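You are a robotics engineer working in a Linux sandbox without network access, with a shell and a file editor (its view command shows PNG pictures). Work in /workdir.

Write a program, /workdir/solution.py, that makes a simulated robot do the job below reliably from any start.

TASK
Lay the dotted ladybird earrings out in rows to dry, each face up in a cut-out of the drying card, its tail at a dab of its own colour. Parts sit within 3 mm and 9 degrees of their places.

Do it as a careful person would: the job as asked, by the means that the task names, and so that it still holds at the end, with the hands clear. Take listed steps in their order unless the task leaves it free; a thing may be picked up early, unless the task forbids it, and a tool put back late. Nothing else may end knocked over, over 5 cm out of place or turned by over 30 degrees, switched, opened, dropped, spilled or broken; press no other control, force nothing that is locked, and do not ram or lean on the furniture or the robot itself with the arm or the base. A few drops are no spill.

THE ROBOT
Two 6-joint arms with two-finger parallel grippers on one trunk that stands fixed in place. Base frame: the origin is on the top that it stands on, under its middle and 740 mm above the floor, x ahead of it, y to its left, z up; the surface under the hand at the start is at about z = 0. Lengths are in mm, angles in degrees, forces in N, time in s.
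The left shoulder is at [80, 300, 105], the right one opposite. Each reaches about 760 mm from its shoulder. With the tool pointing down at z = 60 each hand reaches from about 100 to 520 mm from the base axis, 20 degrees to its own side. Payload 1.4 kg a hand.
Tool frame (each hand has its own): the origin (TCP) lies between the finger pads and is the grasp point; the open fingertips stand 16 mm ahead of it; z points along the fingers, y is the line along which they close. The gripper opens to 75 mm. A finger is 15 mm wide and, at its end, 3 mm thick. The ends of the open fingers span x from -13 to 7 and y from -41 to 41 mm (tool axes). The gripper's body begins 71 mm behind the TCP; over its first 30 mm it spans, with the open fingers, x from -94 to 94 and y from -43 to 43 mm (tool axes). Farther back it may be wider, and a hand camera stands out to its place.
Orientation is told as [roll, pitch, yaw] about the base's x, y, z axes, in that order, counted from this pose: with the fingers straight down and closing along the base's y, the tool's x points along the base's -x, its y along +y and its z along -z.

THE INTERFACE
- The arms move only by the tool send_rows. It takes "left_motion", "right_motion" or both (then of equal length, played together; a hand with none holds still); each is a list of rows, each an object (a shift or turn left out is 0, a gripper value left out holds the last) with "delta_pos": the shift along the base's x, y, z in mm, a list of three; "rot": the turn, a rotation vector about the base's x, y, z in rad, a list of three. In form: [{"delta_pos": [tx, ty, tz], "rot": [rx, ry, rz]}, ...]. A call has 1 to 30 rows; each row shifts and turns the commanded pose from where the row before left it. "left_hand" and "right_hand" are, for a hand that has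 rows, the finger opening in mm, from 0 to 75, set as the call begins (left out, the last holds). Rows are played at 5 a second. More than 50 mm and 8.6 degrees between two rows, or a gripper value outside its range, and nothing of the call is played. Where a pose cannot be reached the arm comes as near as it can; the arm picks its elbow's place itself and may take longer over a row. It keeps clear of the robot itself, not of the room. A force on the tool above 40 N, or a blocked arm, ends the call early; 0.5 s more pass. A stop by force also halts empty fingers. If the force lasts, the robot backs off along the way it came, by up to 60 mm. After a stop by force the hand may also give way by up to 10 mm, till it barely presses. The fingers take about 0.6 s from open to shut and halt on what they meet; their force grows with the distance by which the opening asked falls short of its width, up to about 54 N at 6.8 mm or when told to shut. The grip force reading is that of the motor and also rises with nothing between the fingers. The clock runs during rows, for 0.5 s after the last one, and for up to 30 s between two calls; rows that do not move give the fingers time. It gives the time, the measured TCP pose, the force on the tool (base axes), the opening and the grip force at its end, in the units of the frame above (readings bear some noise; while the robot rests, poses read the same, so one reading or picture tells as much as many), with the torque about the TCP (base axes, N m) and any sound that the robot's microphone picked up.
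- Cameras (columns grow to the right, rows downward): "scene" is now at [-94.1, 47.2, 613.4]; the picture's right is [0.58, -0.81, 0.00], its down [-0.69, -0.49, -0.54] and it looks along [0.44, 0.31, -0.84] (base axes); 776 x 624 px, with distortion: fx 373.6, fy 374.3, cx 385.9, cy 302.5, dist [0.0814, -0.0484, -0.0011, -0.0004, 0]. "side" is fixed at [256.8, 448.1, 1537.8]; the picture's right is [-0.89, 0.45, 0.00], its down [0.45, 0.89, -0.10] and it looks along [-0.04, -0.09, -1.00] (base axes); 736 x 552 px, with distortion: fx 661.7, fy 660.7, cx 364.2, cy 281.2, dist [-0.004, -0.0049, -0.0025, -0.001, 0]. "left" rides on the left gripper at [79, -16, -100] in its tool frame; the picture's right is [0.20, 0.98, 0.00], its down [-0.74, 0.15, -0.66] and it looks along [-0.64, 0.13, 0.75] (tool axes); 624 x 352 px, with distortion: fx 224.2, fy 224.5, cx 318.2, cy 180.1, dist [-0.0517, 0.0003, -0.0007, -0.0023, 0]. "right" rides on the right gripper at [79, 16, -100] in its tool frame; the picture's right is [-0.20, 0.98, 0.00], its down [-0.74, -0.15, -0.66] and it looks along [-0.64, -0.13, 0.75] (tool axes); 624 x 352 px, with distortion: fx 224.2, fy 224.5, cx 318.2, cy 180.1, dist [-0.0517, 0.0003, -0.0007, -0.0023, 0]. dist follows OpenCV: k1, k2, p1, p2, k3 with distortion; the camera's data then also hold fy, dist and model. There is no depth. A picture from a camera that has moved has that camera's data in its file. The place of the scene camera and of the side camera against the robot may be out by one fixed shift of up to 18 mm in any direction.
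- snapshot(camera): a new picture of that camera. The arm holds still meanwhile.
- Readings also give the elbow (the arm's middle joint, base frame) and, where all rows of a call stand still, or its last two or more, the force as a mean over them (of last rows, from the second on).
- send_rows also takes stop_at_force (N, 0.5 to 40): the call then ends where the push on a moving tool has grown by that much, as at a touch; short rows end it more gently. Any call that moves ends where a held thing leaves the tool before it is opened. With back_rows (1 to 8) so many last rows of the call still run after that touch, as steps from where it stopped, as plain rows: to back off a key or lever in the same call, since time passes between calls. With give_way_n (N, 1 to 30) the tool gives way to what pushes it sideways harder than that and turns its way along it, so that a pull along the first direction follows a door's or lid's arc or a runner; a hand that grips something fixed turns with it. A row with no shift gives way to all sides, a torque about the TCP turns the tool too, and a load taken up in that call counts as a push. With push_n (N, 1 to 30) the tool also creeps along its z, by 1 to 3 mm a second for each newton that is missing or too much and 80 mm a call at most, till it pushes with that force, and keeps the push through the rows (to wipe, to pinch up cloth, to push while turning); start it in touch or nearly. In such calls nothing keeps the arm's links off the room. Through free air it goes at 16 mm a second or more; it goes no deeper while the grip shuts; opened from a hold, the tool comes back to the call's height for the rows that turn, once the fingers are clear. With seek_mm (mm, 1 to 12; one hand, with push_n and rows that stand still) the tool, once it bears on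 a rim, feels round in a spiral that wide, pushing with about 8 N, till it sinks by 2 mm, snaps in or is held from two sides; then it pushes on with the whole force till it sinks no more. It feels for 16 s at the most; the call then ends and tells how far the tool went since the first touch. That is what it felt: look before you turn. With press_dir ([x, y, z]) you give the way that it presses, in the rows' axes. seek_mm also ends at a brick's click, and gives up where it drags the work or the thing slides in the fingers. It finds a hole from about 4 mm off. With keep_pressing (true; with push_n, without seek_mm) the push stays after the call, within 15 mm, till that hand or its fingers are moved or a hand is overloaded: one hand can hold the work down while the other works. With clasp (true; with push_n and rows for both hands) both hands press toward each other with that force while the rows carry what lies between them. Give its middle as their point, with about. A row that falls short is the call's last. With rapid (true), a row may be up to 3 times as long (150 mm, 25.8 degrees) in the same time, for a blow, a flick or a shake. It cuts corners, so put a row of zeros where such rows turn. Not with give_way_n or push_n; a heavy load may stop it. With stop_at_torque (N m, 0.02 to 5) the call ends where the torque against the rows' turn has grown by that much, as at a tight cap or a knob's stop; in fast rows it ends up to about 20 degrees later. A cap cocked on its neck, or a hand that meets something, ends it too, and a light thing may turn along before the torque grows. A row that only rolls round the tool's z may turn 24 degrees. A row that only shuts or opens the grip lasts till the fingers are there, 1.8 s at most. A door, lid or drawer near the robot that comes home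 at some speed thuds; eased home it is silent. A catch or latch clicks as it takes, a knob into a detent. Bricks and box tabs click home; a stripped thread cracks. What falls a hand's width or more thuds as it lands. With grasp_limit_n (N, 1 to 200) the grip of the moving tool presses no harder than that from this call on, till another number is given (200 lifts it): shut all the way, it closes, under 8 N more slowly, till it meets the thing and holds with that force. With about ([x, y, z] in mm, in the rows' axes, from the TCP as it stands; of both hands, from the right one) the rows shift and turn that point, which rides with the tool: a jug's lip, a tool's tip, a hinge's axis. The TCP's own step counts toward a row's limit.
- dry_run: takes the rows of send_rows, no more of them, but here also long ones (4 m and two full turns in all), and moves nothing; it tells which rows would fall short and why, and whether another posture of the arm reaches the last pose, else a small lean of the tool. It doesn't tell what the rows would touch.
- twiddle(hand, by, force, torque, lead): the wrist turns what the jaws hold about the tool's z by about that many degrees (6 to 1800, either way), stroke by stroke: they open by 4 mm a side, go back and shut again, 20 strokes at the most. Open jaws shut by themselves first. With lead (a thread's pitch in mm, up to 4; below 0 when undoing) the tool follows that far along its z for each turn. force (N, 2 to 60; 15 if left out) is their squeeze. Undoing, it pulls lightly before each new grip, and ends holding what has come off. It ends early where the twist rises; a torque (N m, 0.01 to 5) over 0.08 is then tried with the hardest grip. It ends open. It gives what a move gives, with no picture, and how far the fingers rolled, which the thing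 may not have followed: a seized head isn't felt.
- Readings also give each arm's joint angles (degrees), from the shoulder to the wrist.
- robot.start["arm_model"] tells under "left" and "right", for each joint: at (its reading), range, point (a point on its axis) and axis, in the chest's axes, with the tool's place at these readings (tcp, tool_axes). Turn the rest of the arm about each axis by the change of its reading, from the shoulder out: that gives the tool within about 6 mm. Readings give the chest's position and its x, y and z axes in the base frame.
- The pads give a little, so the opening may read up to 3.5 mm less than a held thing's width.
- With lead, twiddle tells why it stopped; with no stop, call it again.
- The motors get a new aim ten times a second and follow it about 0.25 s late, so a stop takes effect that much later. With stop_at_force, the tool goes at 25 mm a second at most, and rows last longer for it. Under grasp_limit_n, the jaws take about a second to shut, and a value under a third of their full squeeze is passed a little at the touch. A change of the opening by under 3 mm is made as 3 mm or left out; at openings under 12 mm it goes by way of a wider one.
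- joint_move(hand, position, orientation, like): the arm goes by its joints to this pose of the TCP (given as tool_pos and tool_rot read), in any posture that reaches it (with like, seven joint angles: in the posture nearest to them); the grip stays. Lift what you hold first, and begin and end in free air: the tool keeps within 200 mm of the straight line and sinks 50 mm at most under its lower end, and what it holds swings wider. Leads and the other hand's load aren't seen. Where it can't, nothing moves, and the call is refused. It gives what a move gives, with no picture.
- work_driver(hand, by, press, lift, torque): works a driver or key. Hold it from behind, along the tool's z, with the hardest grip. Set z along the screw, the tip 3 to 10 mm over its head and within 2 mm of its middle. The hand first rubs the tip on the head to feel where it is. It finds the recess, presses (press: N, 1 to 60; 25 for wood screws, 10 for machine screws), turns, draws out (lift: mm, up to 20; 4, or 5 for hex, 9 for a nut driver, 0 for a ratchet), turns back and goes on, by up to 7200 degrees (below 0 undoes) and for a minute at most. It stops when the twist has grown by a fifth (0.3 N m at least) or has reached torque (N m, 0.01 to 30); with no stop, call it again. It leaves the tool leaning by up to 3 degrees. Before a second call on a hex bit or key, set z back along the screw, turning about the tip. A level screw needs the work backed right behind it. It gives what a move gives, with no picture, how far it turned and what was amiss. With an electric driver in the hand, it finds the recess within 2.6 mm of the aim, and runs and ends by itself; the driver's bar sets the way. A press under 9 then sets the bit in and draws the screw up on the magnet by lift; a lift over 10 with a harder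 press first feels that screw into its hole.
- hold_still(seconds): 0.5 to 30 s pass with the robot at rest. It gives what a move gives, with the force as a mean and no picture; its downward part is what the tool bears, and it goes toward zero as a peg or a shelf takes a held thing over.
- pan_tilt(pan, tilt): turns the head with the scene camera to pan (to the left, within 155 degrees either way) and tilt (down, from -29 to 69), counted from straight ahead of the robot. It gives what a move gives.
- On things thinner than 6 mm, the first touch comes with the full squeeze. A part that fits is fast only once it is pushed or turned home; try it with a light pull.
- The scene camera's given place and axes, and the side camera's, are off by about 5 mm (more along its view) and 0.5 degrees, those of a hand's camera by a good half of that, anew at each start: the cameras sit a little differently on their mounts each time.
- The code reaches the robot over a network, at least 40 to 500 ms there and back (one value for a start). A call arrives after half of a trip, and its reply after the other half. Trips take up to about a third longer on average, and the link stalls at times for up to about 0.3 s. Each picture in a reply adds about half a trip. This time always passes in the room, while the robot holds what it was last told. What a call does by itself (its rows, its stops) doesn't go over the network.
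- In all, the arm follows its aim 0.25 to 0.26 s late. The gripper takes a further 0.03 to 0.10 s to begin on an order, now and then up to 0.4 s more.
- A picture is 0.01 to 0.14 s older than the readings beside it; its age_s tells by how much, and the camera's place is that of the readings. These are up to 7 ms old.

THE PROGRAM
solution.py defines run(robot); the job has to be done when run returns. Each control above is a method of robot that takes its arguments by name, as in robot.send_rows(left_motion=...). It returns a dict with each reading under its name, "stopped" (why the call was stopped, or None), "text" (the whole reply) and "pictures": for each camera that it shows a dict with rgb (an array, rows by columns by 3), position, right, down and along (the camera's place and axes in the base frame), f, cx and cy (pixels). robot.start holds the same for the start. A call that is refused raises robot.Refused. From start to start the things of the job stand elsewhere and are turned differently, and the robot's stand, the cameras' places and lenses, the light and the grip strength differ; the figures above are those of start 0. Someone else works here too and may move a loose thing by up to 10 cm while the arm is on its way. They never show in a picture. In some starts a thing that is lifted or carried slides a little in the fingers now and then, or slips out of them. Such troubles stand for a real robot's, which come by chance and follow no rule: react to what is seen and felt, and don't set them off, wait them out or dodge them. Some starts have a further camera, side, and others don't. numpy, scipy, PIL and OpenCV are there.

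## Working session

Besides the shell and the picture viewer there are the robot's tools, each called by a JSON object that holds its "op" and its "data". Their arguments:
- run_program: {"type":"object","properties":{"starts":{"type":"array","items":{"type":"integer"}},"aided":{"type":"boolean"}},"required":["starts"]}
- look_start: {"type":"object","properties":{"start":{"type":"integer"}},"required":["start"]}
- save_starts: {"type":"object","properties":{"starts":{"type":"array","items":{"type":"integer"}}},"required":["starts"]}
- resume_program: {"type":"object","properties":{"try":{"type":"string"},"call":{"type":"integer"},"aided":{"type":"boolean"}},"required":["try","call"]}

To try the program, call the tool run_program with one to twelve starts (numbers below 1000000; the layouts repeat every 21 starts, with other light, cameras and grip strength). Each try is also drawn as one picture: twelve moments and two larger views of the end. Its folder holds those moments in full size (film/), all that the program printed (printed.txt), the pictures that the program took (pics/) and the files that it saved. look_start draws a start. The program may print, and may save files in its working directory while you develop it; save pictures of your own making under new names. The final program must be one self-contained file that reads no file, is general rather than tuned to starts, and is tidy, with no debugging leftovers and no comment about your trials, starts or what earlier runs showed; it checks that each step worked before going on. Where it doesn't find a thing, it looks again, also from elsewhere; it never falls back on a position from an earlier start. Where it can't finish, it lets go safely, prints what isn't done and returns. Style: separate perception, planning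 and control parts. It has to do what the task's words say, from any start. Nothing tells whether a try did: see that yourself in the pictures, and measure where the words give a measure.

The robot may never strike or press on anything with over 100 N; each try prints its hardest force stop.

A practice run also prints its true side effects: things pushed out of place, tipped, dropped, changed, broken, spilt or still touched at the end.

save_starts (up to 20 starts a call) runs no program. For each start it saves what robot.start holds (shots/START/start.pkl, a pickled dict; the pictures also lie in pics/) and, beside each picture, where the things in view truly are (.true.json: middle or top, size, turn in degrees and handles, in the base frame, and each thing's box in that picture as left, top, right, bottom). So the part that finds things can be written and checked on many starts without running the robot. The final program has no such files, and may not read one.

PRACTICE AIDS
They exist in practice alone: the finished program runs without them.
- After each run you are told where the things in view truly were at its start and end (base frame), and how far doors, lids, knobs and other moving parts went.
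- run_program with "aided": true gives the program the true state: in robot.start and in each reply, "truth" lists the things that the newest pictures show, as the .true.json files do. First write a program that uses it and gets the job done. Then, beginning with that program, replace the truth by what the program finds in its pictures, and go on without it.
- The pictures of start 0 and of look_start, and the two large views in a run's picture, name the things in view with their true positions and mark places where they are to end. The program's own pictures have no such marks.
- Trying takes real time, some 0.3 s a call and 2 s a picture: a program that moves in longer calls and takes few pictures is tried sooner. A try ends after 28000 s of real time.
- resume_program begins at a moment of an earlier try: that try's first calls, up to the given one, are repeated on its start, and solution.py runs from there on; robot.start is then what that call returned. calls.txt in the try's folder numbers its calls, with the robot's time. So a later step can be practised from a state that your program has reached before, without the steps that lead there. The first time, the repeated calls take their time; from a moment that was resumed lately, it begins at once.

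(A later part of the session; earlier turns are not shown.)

View /workdir/dev/m037.png

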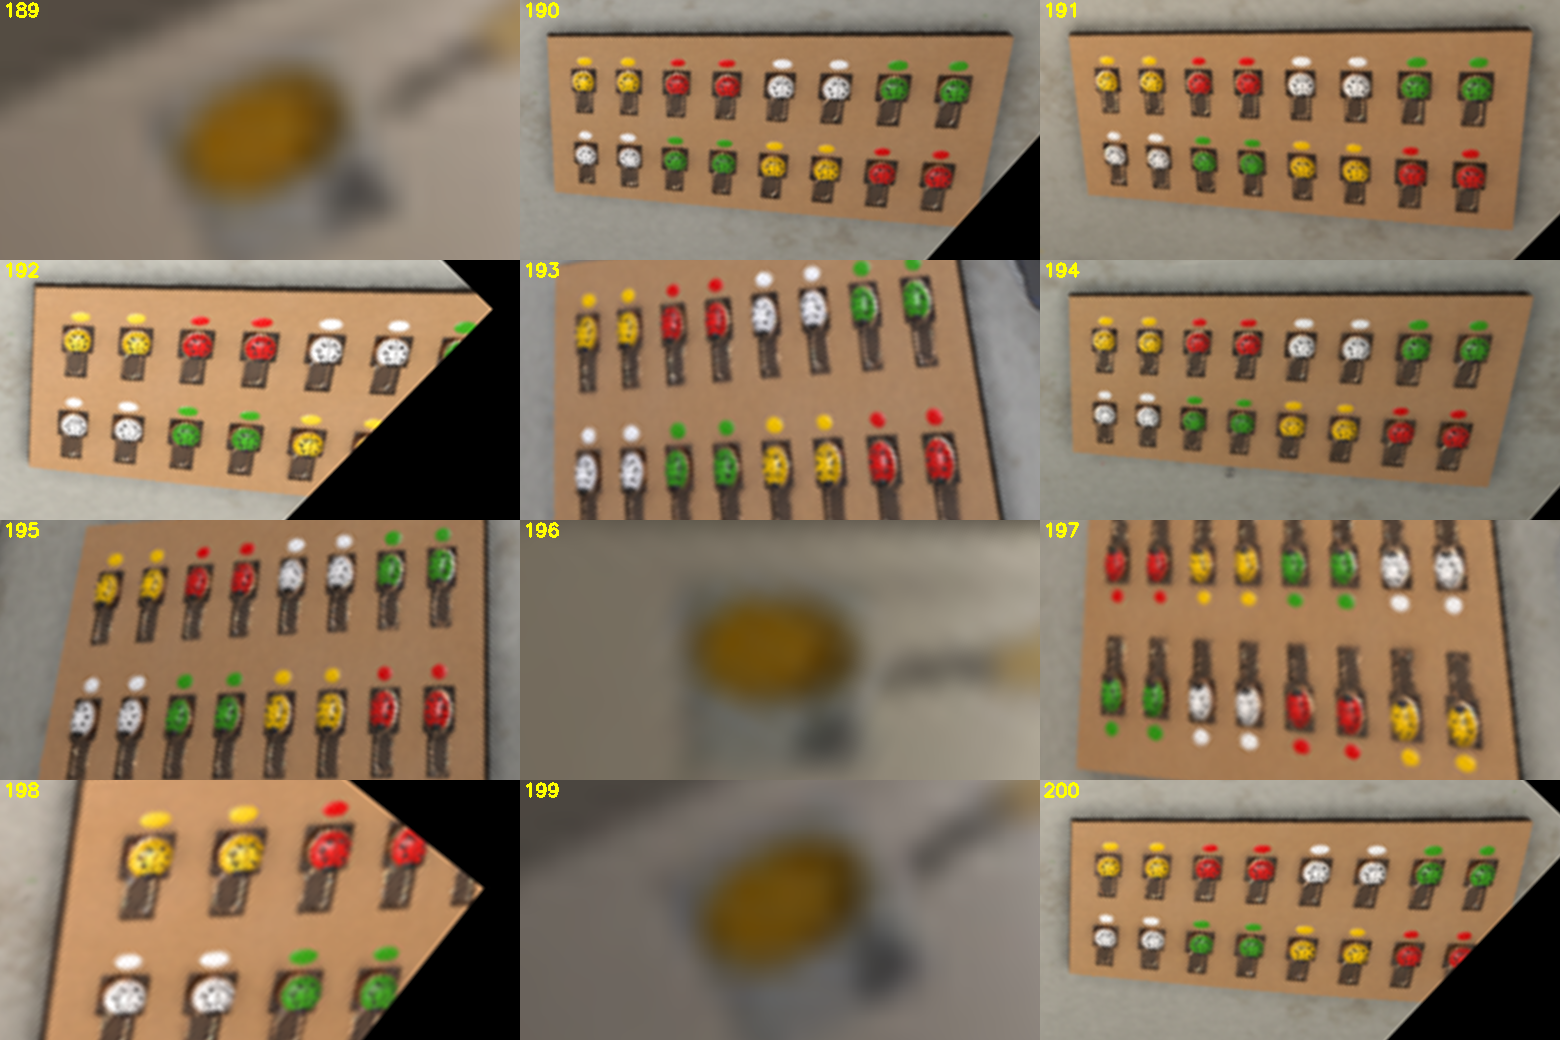

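View /workdir/runs/037_start189/film.png

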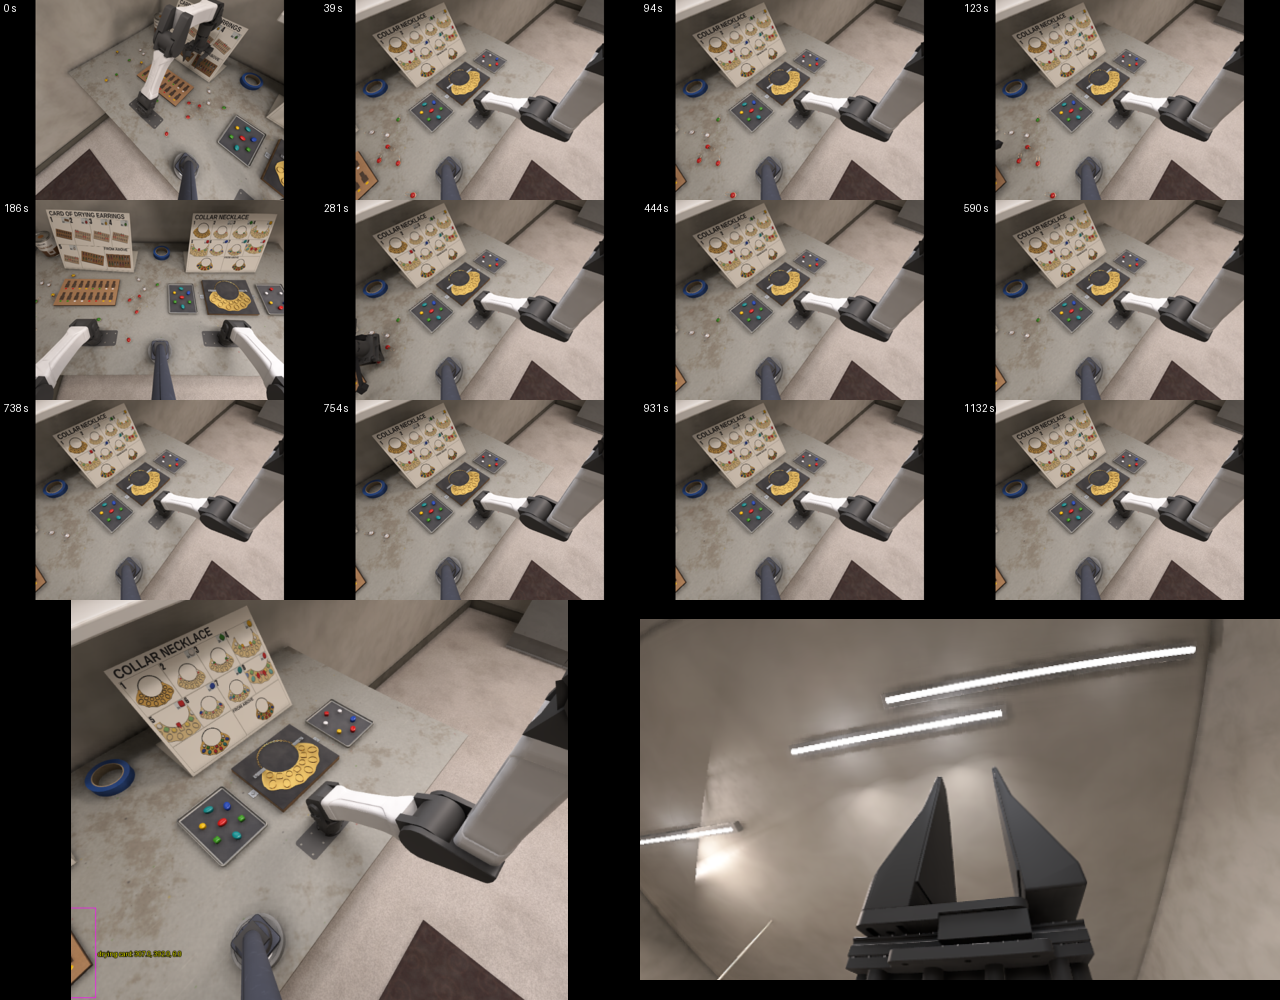

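View /workdir/dev/m206.png

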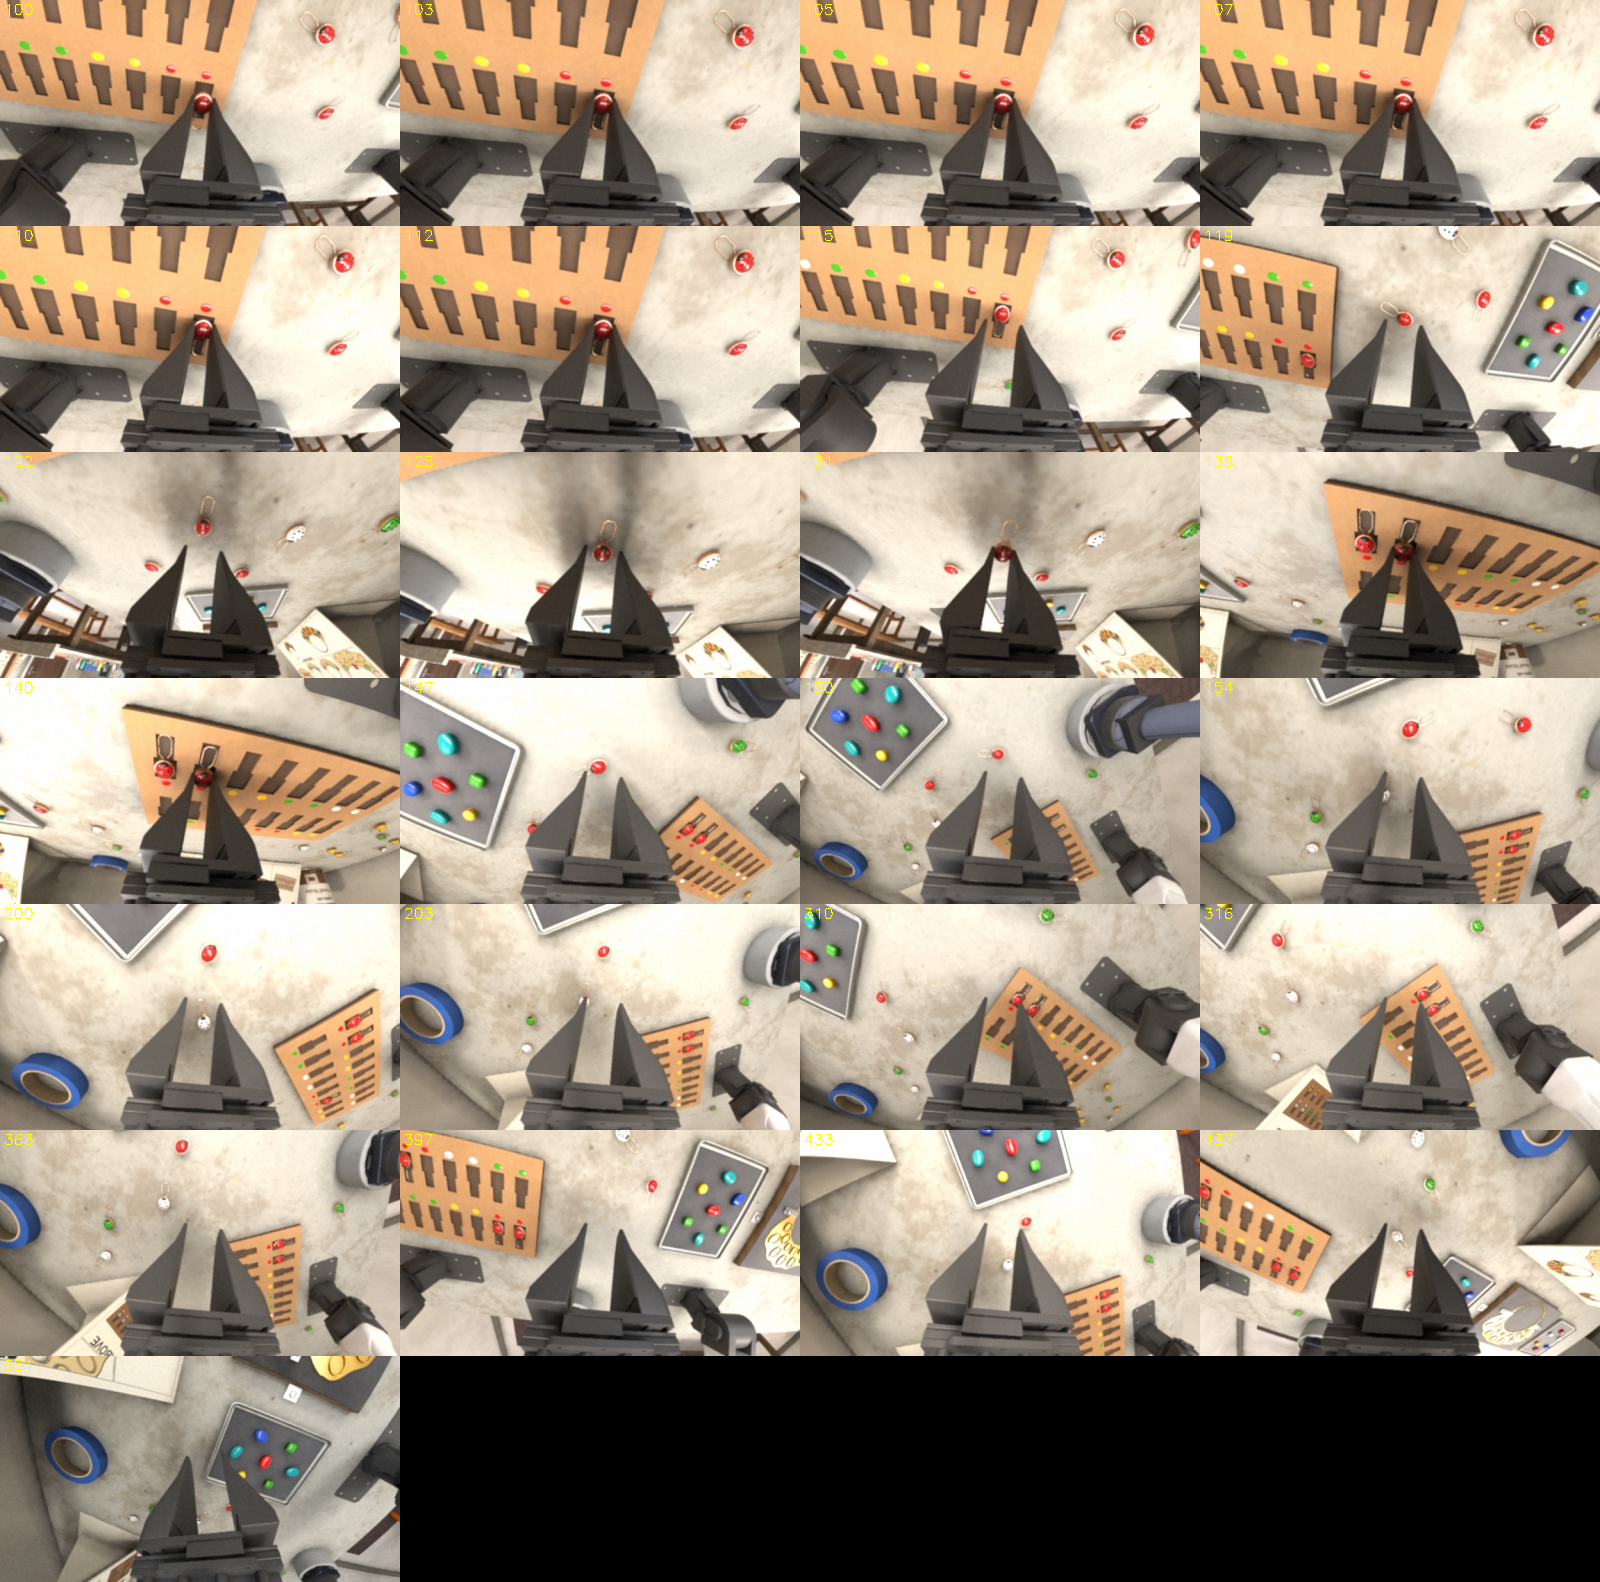

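```bash
cd /workdir; cat src/45_scene.py
```

```text
# ======================================================================================
# Perception: what is known of the scene
# ======================================================================================

SEATS = pose(place=SLOT_TAILS + (12.15, 0.0, -SLOT_DEPTH))
SEAT_PLAY = np.array([2.0, 2.0, rad(4)])
NECK = np.array([14.0, 0.0, HOOK_HEIGHT])
NECK_PLAY = 0.85              # the neck lies higher than this where the hook rests on the card's top


@dataclass(eq=False)
class Earring:
    """An earring that isn't seated yet."""
    place: np.ndarray
    colour: int
    checked: bool = False     # whether a hand's camera has shown how it lies
    handled: int = 0


class Scene:
    """The card, the earrings and the room, kept up to date from pictures."""

    def __init__(self):
        self.card = self.room = self.unseen = None
        self.head = HeadModel()
        self.votes = np.zeros((len(DABS), len(COLOURS)))
        self.filled = np.zeros(len(DABS), bool)
        self.sightings = [[] for _ in DABS]   # for each cut-out: slopes of sight, and where the neck seemed to lie
        self.loose, self.false_spots, self.neutrals = [], [], {}

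    @property
    def dabs(self):
        return np.where(self.votes.any(1), self.votes.argmax(1), -1)

    @property
    def seated(self):
        return self.card @ SEATS[self.filled]

    def open_slots(self, colour):
        return np.flatnonzero((self.dabs == colour) & ~self.filled)

    def from_card(self, points):
        return to_box(apply(inverse(self.card), np.atleast_2d(points))[..., :2], CARD_HALF)

    def resting(self, m):
        """The level pose on the table or on the card below this pose."""
        return levelled(m, CARD_TOP if self.from_card(m[:3, 3])[0] < 0 else 0.0)

    def others(self, earring=None):
        """The poses of all known earrings but this one."""
        return np.array([other.place for other in self.loose if other is not earring]
                        + list(self.seated)).reshape(-1, 4, 4)

    def count_dabs(self, picture, seen):
        read = read_dabs(picture, seen)
        shown = np.flatnonzero((read >= 0) & ~self.filled)
        self.votes[shown, read[shown]] += 1

    def balance(self, picture, camera):
        """Set the picture's neutral colour from the bare table in it, else from the camera's last picture."""
        colour = table_colour(picture, self.card)
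        if colour is not None:
            self.neutrals[camera] = colour
        picture.neutral = self.neutrals.get(camera, picture.neutral)

    def find_card(self, pictures):
        """Search scene pictures of the whole table for the card; returns whether it was found."""
        rough = search_card(pictures, (280.0, 0.0), (220.0, 620.0), rad(np.arange(0, 360, 4)))
        fits = [(settle_card(with_domes(picture, rough @ SEATS[self.filled]), inverse(picture.pose) @ rough, self.dabs),
                 picture) for picture in pictures]
        fits = sorted(((fit, picture) for fit, picture in fits if fit and fit.count > 120 and fit.share > 0.5),
                      key=lambda entry: -entry[0].count)
        if not fits:
            return False
        fit, picture = fits[0]
        if self.card is None:
            self.head.calibrate([(each.read_pose, other.seen) for other, each in fits
                                 if apart(each.pose @ other.seen, picture.pose @ fit.seen) < 30])
        card = levelled(self.head.camera(picture.read_pose) @ fit.seen, CARD_TOP)
        if self.card is None or not same_place(card, self.card):
            self.card = card
        self.count_dabs(picture, fit.seen)
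        return True

    def survey(self, pictures, extra):
        """Map the room and list the earrings from scene pictures; the extra ones only add earrings."""
        for picture in [*pictures, *extra]:
            picture.pose = self.head.camera(picture.read_pose)
        tops = [TopView(group, TABLE_MIDDLE, TABLE_HALF, 2.5, 3.0) for group in (pictures, extra) if group]
        spots = [spot for top in tops for spot in find_spots(top) if lies_on_table(top, spot[0])]
        eye = np.mean([each.pose[:3, 3] for each in pictures], 0)
        self.room = Room(tops[0], eye, self.card, [place for place, _ in spots])
        self.unseen = ~np.any([ndimage.binary_erosion(top.valid, iterations=4) for top in tops], 0)
        self.add_spots(spots)

    def add_spots(self, spots):
        """List the spots on the table that no known earring accounts for."""
        for place, colour in spots:
            here = flat_pose(*place[:2], 0.0)
            listed = np.array([*self.others(), *self.false_spots]).reshape(-1, 4, 4)
            if self.room.is_table(place) and self.from_card(place)[0] > 4 and np.all(apart(listed, here) > 20):
                self.loose.append(Earring(here, int(colour)))

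    def trusted(self, picture, fit, expected=False):
        """Whether a fit of the card is good; the dabs have to confirm it, unless it is clear and as expected."""
        if fit is None or fit.count < 70 or fit.share < 0.5:
            return False
        clear = expected and fit.count > 120 and fit.share > 0.7
        return dab_votes(picture, fit.seen, self.dabs) >= (0 if clear else 2)

    def sight_card(self, picture, search):
        """The card's pose in the frame of a hand's camera whose own pose is only roughly known, or None."""
        card = self.card
        if search:
            card = search_card([picture], card[:2, 3], (60.0, 60.0), yaw_of(card) + rad(np.arange(-10, 11, 2)))
        fit = settle_card(with_domes(picture, self.seated), inverse(picture.pose) @ card, self.dabs)
        if not self.trusted(picture, fit) or fit.count < 130:
            return None
        self.count_dabs(picture, fit.seen)
        return fit.seen

    def track_card(self, picture, held=None):
        """The card's pose as a hand's picture shows it near its last place; None if it isn't there."""
        picture = with_domes(picture, [*self.seated] + ([] if held is None else [held]))
        seen = inverse(picture.pose) @ self.card
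        fit = fit_card(picture, seen, (8, 6, 4, 2.5, 2))
        if not self.trusted(picture, fit, expected=True):
            fit = settle_card(picture, seen, self.dabs)
            if not self.trusted(picture, fit):
                return None
        self.card = levelled(picture.pose @ fit.seen, CARD_TOP)
        return picture.pose @ fit.seen

    def unlisted(self, picture, middle, spare=None):
        """Yield the fits of the earrings in a hand's picture that aren't listed, or are the spare one;
        those nearest to middle, a pose, come first."""
        top = TopView([picture], middle[:2, 3], (140.0, 140.0), 2.0, middle[2, 3] + 5)
        known = [*self.others(spare), *self.card @ pose(place=DABS)]
        guesses = [(self.resting(pose(place=place)), colour) for place, colour in find_spots(top)
                   if self.room.is_table(place) and apart(np.array(known), pose(place=place)).min() > 9]
        if spare is not None:
            guesses.append((spare.place, spare.colour))
        for guess, colour in sorted(guesses, key=lambda entry: apart(entry[0], middle))[:8]:
            fit = fit_lying(picture, guess, colour, 6)
            if fit and np.all(apart(self.others(spare), picture.pose @ fit.seen) > 12):
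                yield fit

    def find_earring(self, picture, earring):
        """Bring an earring's pose up to date from a hand's picture; returns whether it was found."""
        earring.checked = False
        for fit in self.unlisted(picture, earring.place, earring):
            place = self.resting(picture.pose @ fit.seen)
            if fit.colour == earring.colour or apart(place, earring.place) < 15:
                earring.place, earring.colour, earring.checked = place, fit.colour, True
                break
        return earring.checked

    def scan(self, picture, place):
        """List the earrings that a hand's picture shows round a place."""
        for fit in self.unlisted(picture, self.resting(pose(place=place))):
            self.loose.append(Earring(self.resting(picture.pose @ fit.seen), fit.colour))

    def reopen(self, slot):
        """Count a cut-out as open, and have it looked at for what may lie there."""
        self.filled[slot] = False
        self.loose.append(Earring(self.resting(self.card @ SEATS[slot]), self.dabs[slot]))

    def slot_under(self, earring):
        """The open cut-out of its colour in or on which an earring lies, or None."""
        return next((slot for slot in self.open_slots(earring.colour)
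                     if apart(self.card @ SEATS[slot], earring.place) < 8), None)

    def is_seated(self, picture, card, slot):
        """Whether a picture, which shows the card at this pose, and the earlier ones of a cut-out
        show an earring lying right down in it."""
        seat = card @ SEATS[slot]
        fit = fit_lying(picture, seat, self.dabs[slot], 4, rad(np.arange(-10, 11, 5)))
        if fit is None:
            return False
        camera = inverse(seat) @ picture.pose
        lying, slope = camera @ fit.seen, sight_slope(camera, NECK)
        if np.all(np.abs(slope) < (0.9, 0.45)):
            self.sightings[slot].append(np.r_[slope, apply(lying, NECK[None])[0, :2]])
        return np.all(np.abs(pose_step(lying)[[0, 1, 5]]) < SEAT_PLAY) and self.parallax(slot)[1] < NECK_PLAY

    def parallax(self, slot):
        """How unlike the views of a cut-out have been, and how far above its floor they put the earring's neck."""
        sightings = np.reshape(self.sightings[slot] or np.zeros(4), (-1, 4))
        slopes, places = np.split(sightings - sightings.mean(0), 2, 1)
        spread = np.linalg.norm(slopes)
        return spread, (slopes * places).sum() / max(spread, 0.3) ** 2

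    def new_slope(self, slot):
        """A slope of sight along a cut-out, from the end that it has been seen from least."""
        return self.card[:2, 0] * (-0.45 if sum(each[0] for each in self.sightings[slot]) > 0 else 0.45)


def same_place(a, b, shift=8.0, turn=rad(2.5)):
    return apart(a, b) < shift and abs(wrapped(yaw_of(a) - yaw_of(b))) < turn


def fit_held(picture, mount, held, colour):
    """Refine a held earring's pose in the tool frame; None if it doesn't show there."""
    seen = inverse(mount) @ held
    fit = EarringView(picture, seen, colour).refine(seen, (3, 1, 0, 0, 0, rad(8)))
    return mount @ fit.seen if fit.sound else None
```

```bash
cd /workdir; cat src/30_earring.py; grep -n "def view" -A48 src/50_plan.py; grep -n "def lookouts" -A50 src/50_plan.py; cat dev/load.py
```

```text
# ======================================================================================
# Perception: the earrings
# ======================================================================================
# Earring frame: origin in the middle of the body's underside, x toward the hook, z up.

DOME_MIDDLE, DOME_HALF = np.array([0.0, 0.0, 4.5]), np.array([10.2, 8.3, 5.0])
RIM_HALF = np.array([11.0, 9.0])
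MARKS = ((-5.7, 2.95, 1.3, 1.3), (-1.47, 5.15, 1.3, 1.25), (3.1, 3.55, 1.3, 1.3),   # x, |y| and half axes:
         (8.4, 0.0, 2.0, 3.9), (-3.0, 0.0, 9.0, 0.3))                               # dots, head and seam
HOOK_CORNERS = np.array([(11.1, 2.5), (15.0, 5.0), (29.2, 4.9), (32.05, 2.1)])
HOOK_HEIGHT = 0.6


def dome_points(step=0.9, blur=0.55):
    """Points on the dome, and how much paint, rather than black, shows round each."""
    x, y = np.meshgrid(np.arange(-12, 12.01, 0.1), np.arange(-9.9, 9.91, 0.1))
    black = np.any([np.hypot((x - mx) / a, (np.abs(y) - my) / b) < 1 for mx, my, a, b in MARKS], 0)
    paint = ndimage.gaussian_filter(1.0 - black, 10 * blur)
    x, y, paint = (grid[::round(10 * step), ::round(10 * step)] for grid in (x, y, paint))
    out = np.hypot(x / DOME_HALF[0], y / DOME_HALF[1])
    inside = out < 0.95
    return np.c_[x[inside], y[inside], DOME_MIDDLE[2] + DOME_HALF[2] * np.sqrt(1 - out[inside] ** 2)], paint[inside]


def hook_points():
    """Points along the wire loop."""
    corners = HOOK_CORNERS
    parts = ((0, (0.5,)), (1, np.linspace(0.05, 0.95, 8)), (2, (0.3, 0.7)))
    half = [corners[i] + part * (corners[i + 1] - corners[i]) for i, along in parts for part in along]
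    half += [corners[3] * (1, part) for part in (0.25, 0.75)]
    return np.array([(x, side * y, HOOK_HEIGHT) for x, y in half for side in (-1, 1)])


DOME, DOME_PAINT = dome_points()
HOOK = hook_points()
RIM = np.array([(*RIM_HALF * (np.cos(angle), np.sin(angle)), 3.6) for angle in np.arange(32) * np.pi / 16])
PAINT_CHANNELS = np.float32([(1.0, -0.3, -0.3), (0.5, 0.5, -0.5), (-0.3, 1.0, -0.3), (0.3, 0.35, 0.35)])
PAINT_HUES = np.float32([(0.67, 0.17, 0.16), (0.5, 0.4, 0.1), (0.27, 0.53, 0.2), (0.33, 0.33, 0.34)])
GOLD_HUE = np.float32([0.45, 0.32, 0.23])


def hue_of(rgb):
    return (rgb + 0.02) / (rgb + 0.02).sum(-1, keepdims=True)


def behind_dome(points, eye, size=0.98):
    """Whether the dome stands between the eye and these points (earring frame)."""
    start, way = (points - DOME_MIDDLE) / DOME_HALF, (eye[..., None, :] - points) / DOME_HALF
    nearest = np.maximum(-(start * way).sum(-1) / (way * way).sum(-1), 0)
    return np.linalg.norm(start + nearest[..., None] * way, axis=-1) < size


def with_domes(picture, poses):
    """The picture, with what lies behind earrings at these poses counted as hidden."""
    frames = [inverse(m) @ picture.pose for m in poses]
    covered = copy(picture)
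    covered.hidden = lambda points: np.any(
        [picture.hidden(points)] + [behind_dome(apply(m, points), m[:3, 3], 1.2) for m in frames], 0)
    return covered


@dataclass
class EarringFit:
    seen: np.ndarray          # the earring's pose in the camera's frame
    colour: int               # the colour that its paint comes nearest to
    pattern: float            # how well dots, seam and head match, up to 1
    score: float              # the same with what outline and hook add

    @property
    def sound(self):
        """Whether this is an earring, seen from its face."""
        return self.pattern > 0.45 and self.score > 0.92


class EarringView:
    """The part of a picture round an earring of some colour, as evidence for its parts."""

    ZOOM = 3
    WEIGHTS = (1.0, 0.4, 0.5)
    STEPS = np.r_[[0.1] * 3, [0.005] * 3]

    def __init__(self, picture, seen, colour):
        self.picture = picture
        middle = apply(seen, DOME_MIDDLE[None])
        self.scale = self.ZOOM * picture.focal[0] / middle[0, 2]
        reach = int(55 * self.scale / self.ZOOM)
        at = np.clip(picture.pixels(middle)[0], 0, np.array(picture.rgb.shape[1::-1]) - 1).astype(int)
        self.corner = np.maximum(at - reach, 0)
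        crop = picture.rgb[self.corner[1]:at[1] + reach, self.corner[0]:at[0] + reach] / np.float32(picture.neutral)
        rgb = np.maximum(cv2.resize(crop, None, fx=self.ZOOM, fy=self.ZOOM, interpolation=cv2.INTER_CUBIC), 0)
        self.marks = np.maximum(self.blurred(rgb @ PAINT_CHANNELS[colour], 0.3), 0) + 0.01
        hue = hue_of(self.blurred(rgb, 0.4))
        to_paint, to_gold = (np.linalg.norm(hue - other, axis=-1) for other in (PAINT_HUES[colour], GOLD_HUE))
        self.paint = 2 * to_gold / (to_paint + to_gold)
        light = np.log(self.blurred(rgb, 0.25) + 0.12)
        wire = np.tanh(np.maximum(self.ridges(light[..., 0] - light[..., 2], 1.5) / 0.2,
                                  self.ridges(light[..., 0], 1.2) / 0.4))
        self.wire, self.wide_wire = 1.3 * self.blurred(wire, 0.4), 1.9 * self.blurred(wire, 0.9)

    def blurred(self, image, width):
        return cv2.GaussianBlur(image, (0, 0), width * self.scale)

    def ridges(self, image, radius):
        return cv2.morphologyEx(image, cv2.MORPH_TOPHAT, disk(radius * self.scale))

    def visible(self, seen):
        """The points of dome, rim and hook that show at this pose, and the dome's pattern at its points."""
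        eye = inverse(seen)[:3, 3]
        normals = (DOME - DOME_MIDDLE) / DOME_HALF ** 2
        facing = normals @ eye / np.linalg.norm(normals, axis=1) / np.linalg.norm(eye)
        shown = self.picture.shows(apply(seen, np.vstack([DOME, RIM, HOOK])))
        dome, rim, hook = np.split(shown, np.cumsum([len(DOME), len(RIM)]))
        dome &= facing > 0.2
        hook &= ~behind_dome(HOOK + (0, 0, 0.4), eye, 1.05)
        rim &= ~behind_dome(RIM, eye, 1.05)
        return DOME[dome], RIM[rim], HOOK[hook], DOME_PAINT[dome], facing[dome]

    def evidence(self, seen, steps, visible, rough=False):
        """How clearly pattern, outline and hook show at the poses that these small steps lead to."""
        dome, rim, hook, paint, facing = visible
        if len(dome) < 40 or len(rim) < 4:
            return np.zeros((len(steps), 3))
        trials = seen @ step_pose(np.vstack([np.zeros(6), np.diag(self.STEPS)]))
        uv = (self.picture.pixels(apply(trials, np.vstack([dome, rim, hook]))) - self.corner + 0.5) * self.ZOOM - 0.5
        uv = np.float32(uv[0] + np.tensordot(steps / self.STEPS, uv[1:] - uv[0], 1))
        on_dome, on_rim, on_hook = np.split(uv, np.cumsum([len(dome), len(rim)]), 1)

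        def look_up(image, at):
            return cv2.remap(image, np.ascontiguousarray(at), None, cv2.INTER_LINEAR, borderMode=cv2.BORDER_REPLICATE)

        x, y, z = (dome / DOME_HALF).T
        weights = np.sqrt(facing / facing.sum())
        shading = np.linalg.qr(weights[:, None] * np.c_[np.ones(len(x)), x, y, z, x * x, x * y])[0]
        marks = look_up(self.marks, on_dome)
        marks = weights * np.log(np.vstack([paint, marks / marks.mean(1, keepdims=True)]) + 0.5)
        marks -= marks @ shading @ shading.T
        pattern = marks[1:] @ marks[0] / np.sqrt((marks[0] @ marks[0]) * ((marks[1:] ** 2).sum(1) + 0.03 ** 2))
        inner = facing * (paint > 0.9)
        outline = look_up(self.paint, on_dome) @ inner / inner.sum() - look_up(self.paint, on_rim).mean(1)
        wire = look_up(self.wide_wire if rough else self.wire, on_hook).sum(1) if len(hook) else np.zeros(len(steps))
        return np.c_[pattern, outline, wire / max(len(hook), 14)]

    def search(self, seen, reach, yaws):
        """The best poses, with unlike yaws, among shifts up to reach in the earring's own plane."""
        shifts = np.arange(-reach, reach + 0.1, 1.0)
        steps = np.array([(x, y, 0, 0, 0, 0) for x in shifts for y in shifts if np.hypot(x, y) < reach + 1])
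        found = []
        for yaw in yaws:
            turned = seen @ flat_pose(0, 0, yaw)
            scores = self.evidence(turned, steps, self.visible(turned), True) @ self.WEIGHTS
            found.append((scores.max(), yaw, turned @ step_pose(steps[scores.argmax()])))
        best = []
        for _, yaw, m in sorted(found, key=lambda entry: -entry[0]):
            if all(abs(wrapped(yaw - other)) > rad(20) for other, _ in best):
                best.append((yaw, m))
        return [m for _, m in best[:2]]

    def refine(self, seen, spread):
        """Climb to the best pose; spread says how freely each of its six numbers may change."""
        rng, spread = np.random.default_rng(0), np.asarray(spread, float)
        visible, mean = self.visible(seen), np.zeros(6)
        cover = np.diag(np.minimum(spread, [0.8] * 3 + [rad(3)] * 3) ** 2)
        for _ in range(10):
            steps = rng.multivariate_normal(mean, cover, 200)
            scores = self.evidence(seen @ step_pose(mean), steps - mean, visible) @ self.WEIGHTS
            scores -= 0.004 * ((steps / np.maximum(spread, 1e-6)) ** 2).sum(1)
            best = steps[np.argsort(-scores)[:30]]
            cover = (best - mean).T @ (best - mean) / len(best)
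            mean = best.mean(0)
        return self.judge(seen @ step_pose(mean))

    def judge(self, seen):
        """How well an earring at this pose matches the picture, and in what colour."""
        visible = self.visible(seen)
        evidence = self.evidence(seen, np.zeros((1, 6)), visible)[0]
        points = visible[0] if len(visible[0]) else DOME
        rgb = np.median(sample(self.picture.rgb, self.picture.pixels(apply(seen, points))), 0)
        colour = np.linalg.norm(hue_of(rgb / self.picture.neutral) - PAINT_HUES, axis=1).argmin()
        return EarringFit(seen, int(colour), evidence[0], evidence @ self.WEIGHTS)


def fit_lying(picture, guess, colour, reach=5, yaws=rad(np.arange(0, 360, 6))):
    """Fit an earring that lies flat and face up near guess, a level pose.

    None if none shows there, or if the place is seen too nearly edge on.
    """
    seen = inverse(picture.pose) @ guess
    eye = inverse(seen)[:3, 3]
    if eye[2] < 0.37 * np.linalg.norm(eye) or not picture.inside(picture.pixels(apply(seen, DOME_MIDDLE[None])), 8)[0]:
        return None
    view = EarringView(picture, seen, colour)
    fits = [view.refine(start, (5, 5, 0, 0, 0, rad(20))) for start in view.search(seen, reach, yaws)]
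    return max((fit for fit in fits if fit.sound and fit.colour == colour),
               key=lambda fit: fit.score, default=None)
289:    def view(self, arm, place, heights, slope=None):
290-        """The cost, the tool pose and the risk of this arm's best view of a place from one of these heights,
291-        near this slope of sight if one is given. A view keeps farther from the robot than a grasp may."""
292-        turn, pitch, height, shift = (grid.ravel() for grid in np.meshgrid(
293-            rad(np.arange(0, 360, 20)), rad([-30, -15, 0, 15, 30]), heights, np.arange(len(self.VIEW_SHIFTS))))
294-        shift = self.VIEW_SHIFTS[shift]
295-        tools = flat_pose(*place[:2], turn, place[2] + height) @ pose(place=shift) @ grasp_pose(0.0, pitch)
296-        links, cameras = arm.model.solve(tools), tools @ arm.model.mount
297-        links[~self.in_sight(arm, cameras, place[None] + DOME_MIDDLE)[:, 0]] = np.nan
298-        risks = self.risk(arm, links)
299-        usable = risks < BARRED
300-        risks[usable] += nearness(self.robot_clearance(arm, arm.model.true_joints(links[usable]), OPEN), -np.inf, 32, 9)
301-        costs = (risks + ((pitch - rad(8)) / rad(22)) ** 2 + np.abs(height - heights[0]) / 25
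302-                 + (shift ** 2).sum(1) / 50 ** 2
303-                 + 0.5 * np.nan_to_num(np.abs(links - (HOME if arm.parked else arm.links)).max(1))
304-                 + np.linalg.norm(place[:2] - arm.kinematics.base[:2]) / 100 + self.switch_cost(arm))
305-        if slope is not None:
306-            costs += (((sight_slope(cameras, place) - slope) / 0.17) ** 2).sum(1)
307-        return costs.min(), tools[costs.argmin()], risks[costs.argmin()]
308-
309-    def remoteness(self, points):
310-        """The distance from the nearest arm, counted longer for an arm that isn't at work."""
311-        return np.min([np.linalg.norm((points - arm.kinematics.base)[..., :2], axis=-1) + 100 * self.switch_cost(arm)
312-                       for arm in self.arms], 0)
313-
314-    def urgency(self, earring):
315-        """A rank for which earring to go on with: those already looked at, then the near ones."""
316-        place = earring.place[:3, 3]
317-        return earring.handled > 3, not earring.checked, self.scene.from_card(place)[0] > 340, self.remoteness(place)
318-
319-    def lookouts(self):
320-        """Points to search with a hand's camera: those that the scene camera can't see, and all."""
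321-        room = self.scene.room
322-        points = room.top.points[::6, ::6].reshape(-1, 3) * (1, 1, 0)
323-        reach = cdist(points, [arm.kinematics.base * (1, 1, 0) for arm in self.arms]).min(1)
324-        from_card, from_mast = self.scene.from_card(points), to_segment(points, *MAST_FOOT[:2]) - MAST_FOOT[2]
325-        points = points[room.is_table(points) & (self.from_stands(points) > 8) & (from_mast > 25)
326-                        & (reach > 62) & (reach < 560) & (from_card > 8) & (from_card < 400)]
327-        return points[self.scene.unseen[room.top.cells(points)]], points
328-
329-    def next_lookout(self, points):
330-        return points[np.argmin(self.remoteness(points) + self.scene.from_card(points))]
331-
332-    def card_views(self, arm, count):
333-        """Safe tool poses, as unlike as can be, from which the hand's camera sees the card well."""
334-        size, card = 3000, self.scene.card
335-        turns = axis_turn(2, self.rng.uniform(-np.pi, np.pi, size))
336-        leans = step_pose(np.c_[np.zeros((size, 3)), self.rng.uniform(-1, 1, (size, 2)) * rad(22), np.zeros(size)])
337-        places = card[:3, 3] + np.c_[self.rng.normal(0, 110, (size, 2)), self.rng.uniform(70, 125, size)]
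319:    def lookouts(self):
320-        """Points to search with a hand's camera: those that the scene camera can't see, and all."""
321-        room = self.scene.room
322-        points = room.top.points[::6, ::6].reshape(-1, 3) * (1, 1, 0)
323-        reach = cdist(points, [arm.kinematics.base * (1, 1, 0) for arm in self.arms]).min(1)
324-        from_card, from_mast = self.scene.from_card(points), to_segment(points, *MAST_FOOT[:2]) - MAST_FOOT[2]
325-        points = points[room.is_table(points) & (self.from_stands(points) > 8) & (from_mast > 25)
326-                        & (reach > 62) & (reach < 560) & (from_card > 8) & (from_card < 400)]
327-        return points[self.scene.unseen[room.top.cells(points)]], points
328-
329-    def next_lookout(self, points):
330-        return points[np.argmin(self.remoteness(points) + self.scene.from_card(points))]
331-
332-    def card_views(self, arm, count):
333-        """Safe tool poses, as unlike as can be, from which the hand's camera sees the card well."""
334-        size, card = 3000, self.scene.card
335-        turns = axis_turn(2, self.rng.uniform(-np.pi, np.pi, size))
336-        leans = step_pose(np.c_[np.zeros((size, 3)), self.rng.uniform(-1, 1, (size, 2)) * rad(22), np.zeros(size)])
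337-        places = card[:3, 3] + np.c_[self.rng.normal(0, 110, (size, 2)), self.rng.uniform(70, 125, size)]
338-        tools = pose(turns, places) @ leans @ pose(TOOL_DOWN)
339-        links = arm.model.solve(tools)
340-        edges = apply(inverse(tools @ arm.model.mount) @ card, EDGE_POINTS[::8])
341-        shown = (np.abs(edges[..., :2]) < edges[..., 2:] * (1.3, 0.72)).all(-1)
342-        sight = (shown * np.minimum(220 / np.linalg.norm(edges, axis=-1), 1) ** 2).mean(1)
343-        costs = self.risk(arm, links, WIDE_OPEN) + 12 * np.maximum(0.6 - sight, 0)
344-        pool = np.argsort(costs)[:max(4 * count, int((costs < 1).sum()))]
345-        pool = pool[costs[pool] < BARRED]
346-        chosen = list(pool[:1])
347-        while 0 < len(chosen) < count:
348-            chosen.append(pool[cdist(links[pool], links[chosen]).min(1).argmax()])
349-        return tools[sorted(chosen, key=lambda index: links[index, 5])]
350-
351-    def route(self, arm, goal, opening, least_rounds):
352-        """Link angles, one a row, along a clear way to the goal links; None if none is found.
353-
354-        The arm has come from HOME, so that is free whatever the map of the room makes of it.
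355-        """
356-        kinematics = arm.kinematics
357-        ends = np.array([arm.links, goal])
358-        first, last = kinematics.stance(ends)
359-        first_risk, last_risk = np.fmin(self.risk(arm, ends, opening, most_mistrust=18), 2 * BARRED)
360-        if last_risk >= BARRED and goal is not HOME:
361-            return None
362-        allowed = np.interp(np.arange(1, 31), (0, 8, 22, 30), (first_risk, 0, 0, last_risk))
363-        allowed[:4], allowed[-4:] = first_risk, last_risk
364-
365-        def paths_by(vias, count):
366-            corners = np.concatenate([np.tile(first, (len(vias), 1, 1)), vias, np.tile(last, (len(vias), 1, 1))], 1)
367-            stances = np.linspace(corners[:, :-1], corners[:, 1:], count + 1, axis=2)[:, :, 1:]
368-            return kinematics.posture(stances.reshape(len(vias), -1, 6))
369-
import glob,pickle,json,sys,time
for f in sorted(glob.glob('/workdir/src/[0-8]*.py')): exec(compile(open(f).read(),f,'exec'))
np.set_printoptions(suppress=True,linewidth=190,precision=2)
deg=np.degrees
def start_of(s): return pickle.load(open(f'/workdir/shots/{s}/start.pkl','rb'))
def truth_of(s):
    th={}
    for f in glob.glob(f'/workdir/shots/{s}/pics/*.true.json'):
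        for t in json.load(open(f))['things']: th[(t['name'],tuple(t['centre']))]=t
    return list(th.values())
def save(im,name='a'): cv2.imwrite(f'/workdir/dev/{name}.png',np.clip(im,0,255).astype(np.uint8)[:,:,::-1])
def grid(ims,n):
    ims=list(ims)
    while len(ims)%n: ims.append(ims[0]*0)
    return np.vstack([np.hstack(ims[i:i+n]) for i in range(0,len(ims),n)])
def draw_fit(p,seen,size=200,txt='',mm=32):
    c=apply(seen,np.array([[9,0,3.]]));at=p.pixels(c)[0];r=mm*p.focal[0]/c[0,2];k=size/(2*r)
    M=np.array([[k,0,size/2-k*at[0]],[0,k,size/2-k*at[1]]]);im=np.ascontiguousarray(np.clip(cv2.warpAffine(p.rgb,M,(size,size),flags=cv2.INTER_CUBIC),0,255).astype(np.uint8))
    for P,col in((np.array([(x,s*y,8.5) for x,y,_,_ in MARKS[:3] for s in(-1,1)]),(0,255,255)),(HOOK,(0,80,255)),(np.array([[8.4,0,7.]]),(255,0,255))):
        for u in p.pixels(apply(seen,P))*k+M[:,2]:cv2.circle(im,tuple(int(v) for v in u*16),16,col,-1,cv2.LINE_AA,4)
    for i,t in enumerate(txt.split('\n')):cv2.putText(im,t,(2,11+12*i),0,.38,(255,255,0))
    return im
def log_of(run): return pickle.load(open(glob.glob(f'/workdir/runs/{run}/log.pkl')[0] if glob.glob(f'/workdir/runs/{run}/log.pkl') else glob.glob(f'/workdir/runs/{run}*/log.pkl')[0],'rb'))
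def pic_of(l):
    p=Picture.__new__(Picture);p.rgb=l[3].astype('f');p.focal,p.centre,p.dist,p.read_pose,p.pose=l[4:9];p.tool,p.mount,p.opening,p.tag=l[9],l[10],l[11],l[2];return p
class FakeRobot:
    def __init__(s,st): s.start=st
class Run:
    def __init__(s,name):
        s.dir=(glob.glob(f'/workdir/runs/{name}') or sorted(glob.glob(f'/workdir/runs/{name}*')))[0];s.log=pickle.load(open(s.dir+'/log.pkl','rb'));s.start=s.log[0][1]
        s.files=sorted((f for f in glob.glob(s.dir+'/pics/*.png') if not f.split('/')[-1].startswith('000_')),key=lambda f:int(f.split('/')[-1].split('_')[0]))
        s.info={l[1]:l[2] for l in s.log if l[0]=='pic'};s.trace=open(s.dir+'/trace.txt').read().split('\n')
    def job(s,i):
        d=s.info[i];j=Job(FakeRobot(s.start));sc=j.scene;sc.card,sc.filled,sc.votes,sc.head.numbers=d['card'],d['filled'].copy(),d['votes'].copy(),d['head'];sc.loose=[Earring(*e) for e in d['loose']]
        for a,x in zip(j.arms,d['arms']):
            a.model.adopt(x['numbers']);a.read,a.command,a.held,a.opening,a.parked,a.calibrated=[x[k] for k in 'read command held opening parked calibrated'.split()]
        return j
    def pic(s,i):
        d=s.info[i];p=Picture.__new__(Picture);f=s.files[i-1] if i else s.dir+'/pics/000_scene.png';assert d['cam'] in f.split('/')[-1],(f,d['cam'])
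        p.rgb=cv2.imread(f)[:,:,::-1].astype('f');p.focal,p.centre,p.dist,p.read_pose,p.pose,p.neutral=[d[k] for k in 'focal centre dist read_pose pose neutral'.split()];j=s.job(i);p.job=j;p.cam=d['cam'];p.truth=d['truth'];p.i=i
        if d['cam']=='scene':
            p.hidden=robot_cover(p.pose,[MAST]+[c for a in j.arms for c in arm_capsules(a.kinematics,a.links)],[a.kinematics.base for a in j.arms])
        else:
            p.arm=j.arms[d['cam']=='right'];p.hidden=hand_cover(p.arm.model.mount,p.arm.opening)
        return p
    def at(s,word): return [(int(l[6:].split()[0]),l) for l in s.trace if word in l and l[5:6]=='p']
def label(im,t):
    im=np.ascontiguousarray(np.clip(im,0,255).astype(np.uint8));cv2.putText(im,str(t),(3,14),0,.5,(255,255,0));return im
def true_card(T):
    c=[t for t in T or [] if 'card' in t['name']];return flat_pose(*c[0]['centre'][:2],rad(c[0]['yaw']+90),CARD_TOP) if c else None
def true_ears(T):
    return [(flat_pose(*t['centre'][:2],rad(t['yaw']+90),t['centre'][2]-5)@pose(place=(-11,0,0)),COLOURS.index(t['name'].split()[0]),t) for t in T or [] if 'lady' in t['name']]
def set_pic(o):
    p=Picture.__new__(Picture);p.rgb=o['rgb'].astype('f');p.focal,p.centre,p.dist=o['lens'];p.pose,p.read_pose,p.neutral=o['pose'],o['read_pose'],o['neutral'];p.hidden=hand_cover(o['mount'],o['opening']);return p
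def load_sets(pat='*'): return [o for f in sorted(glob.glob(f'/workdir/dev/sets/{pat}.pkl')) for o in pickle.load(open(f,'rb'))]
def with_room(R,i):
    """job at picture i, with the room from the last survey before it"""
    job=R.job(i);S=[k for k in R.info if 0<k<=i and R.info[k]['cam']=='scene'][-3:];L=job.scene.loose;job.scene.loose=[]
    job.scene.survey([R.pic(k) for k in S],[]);job.scene.loose=L;return job
```

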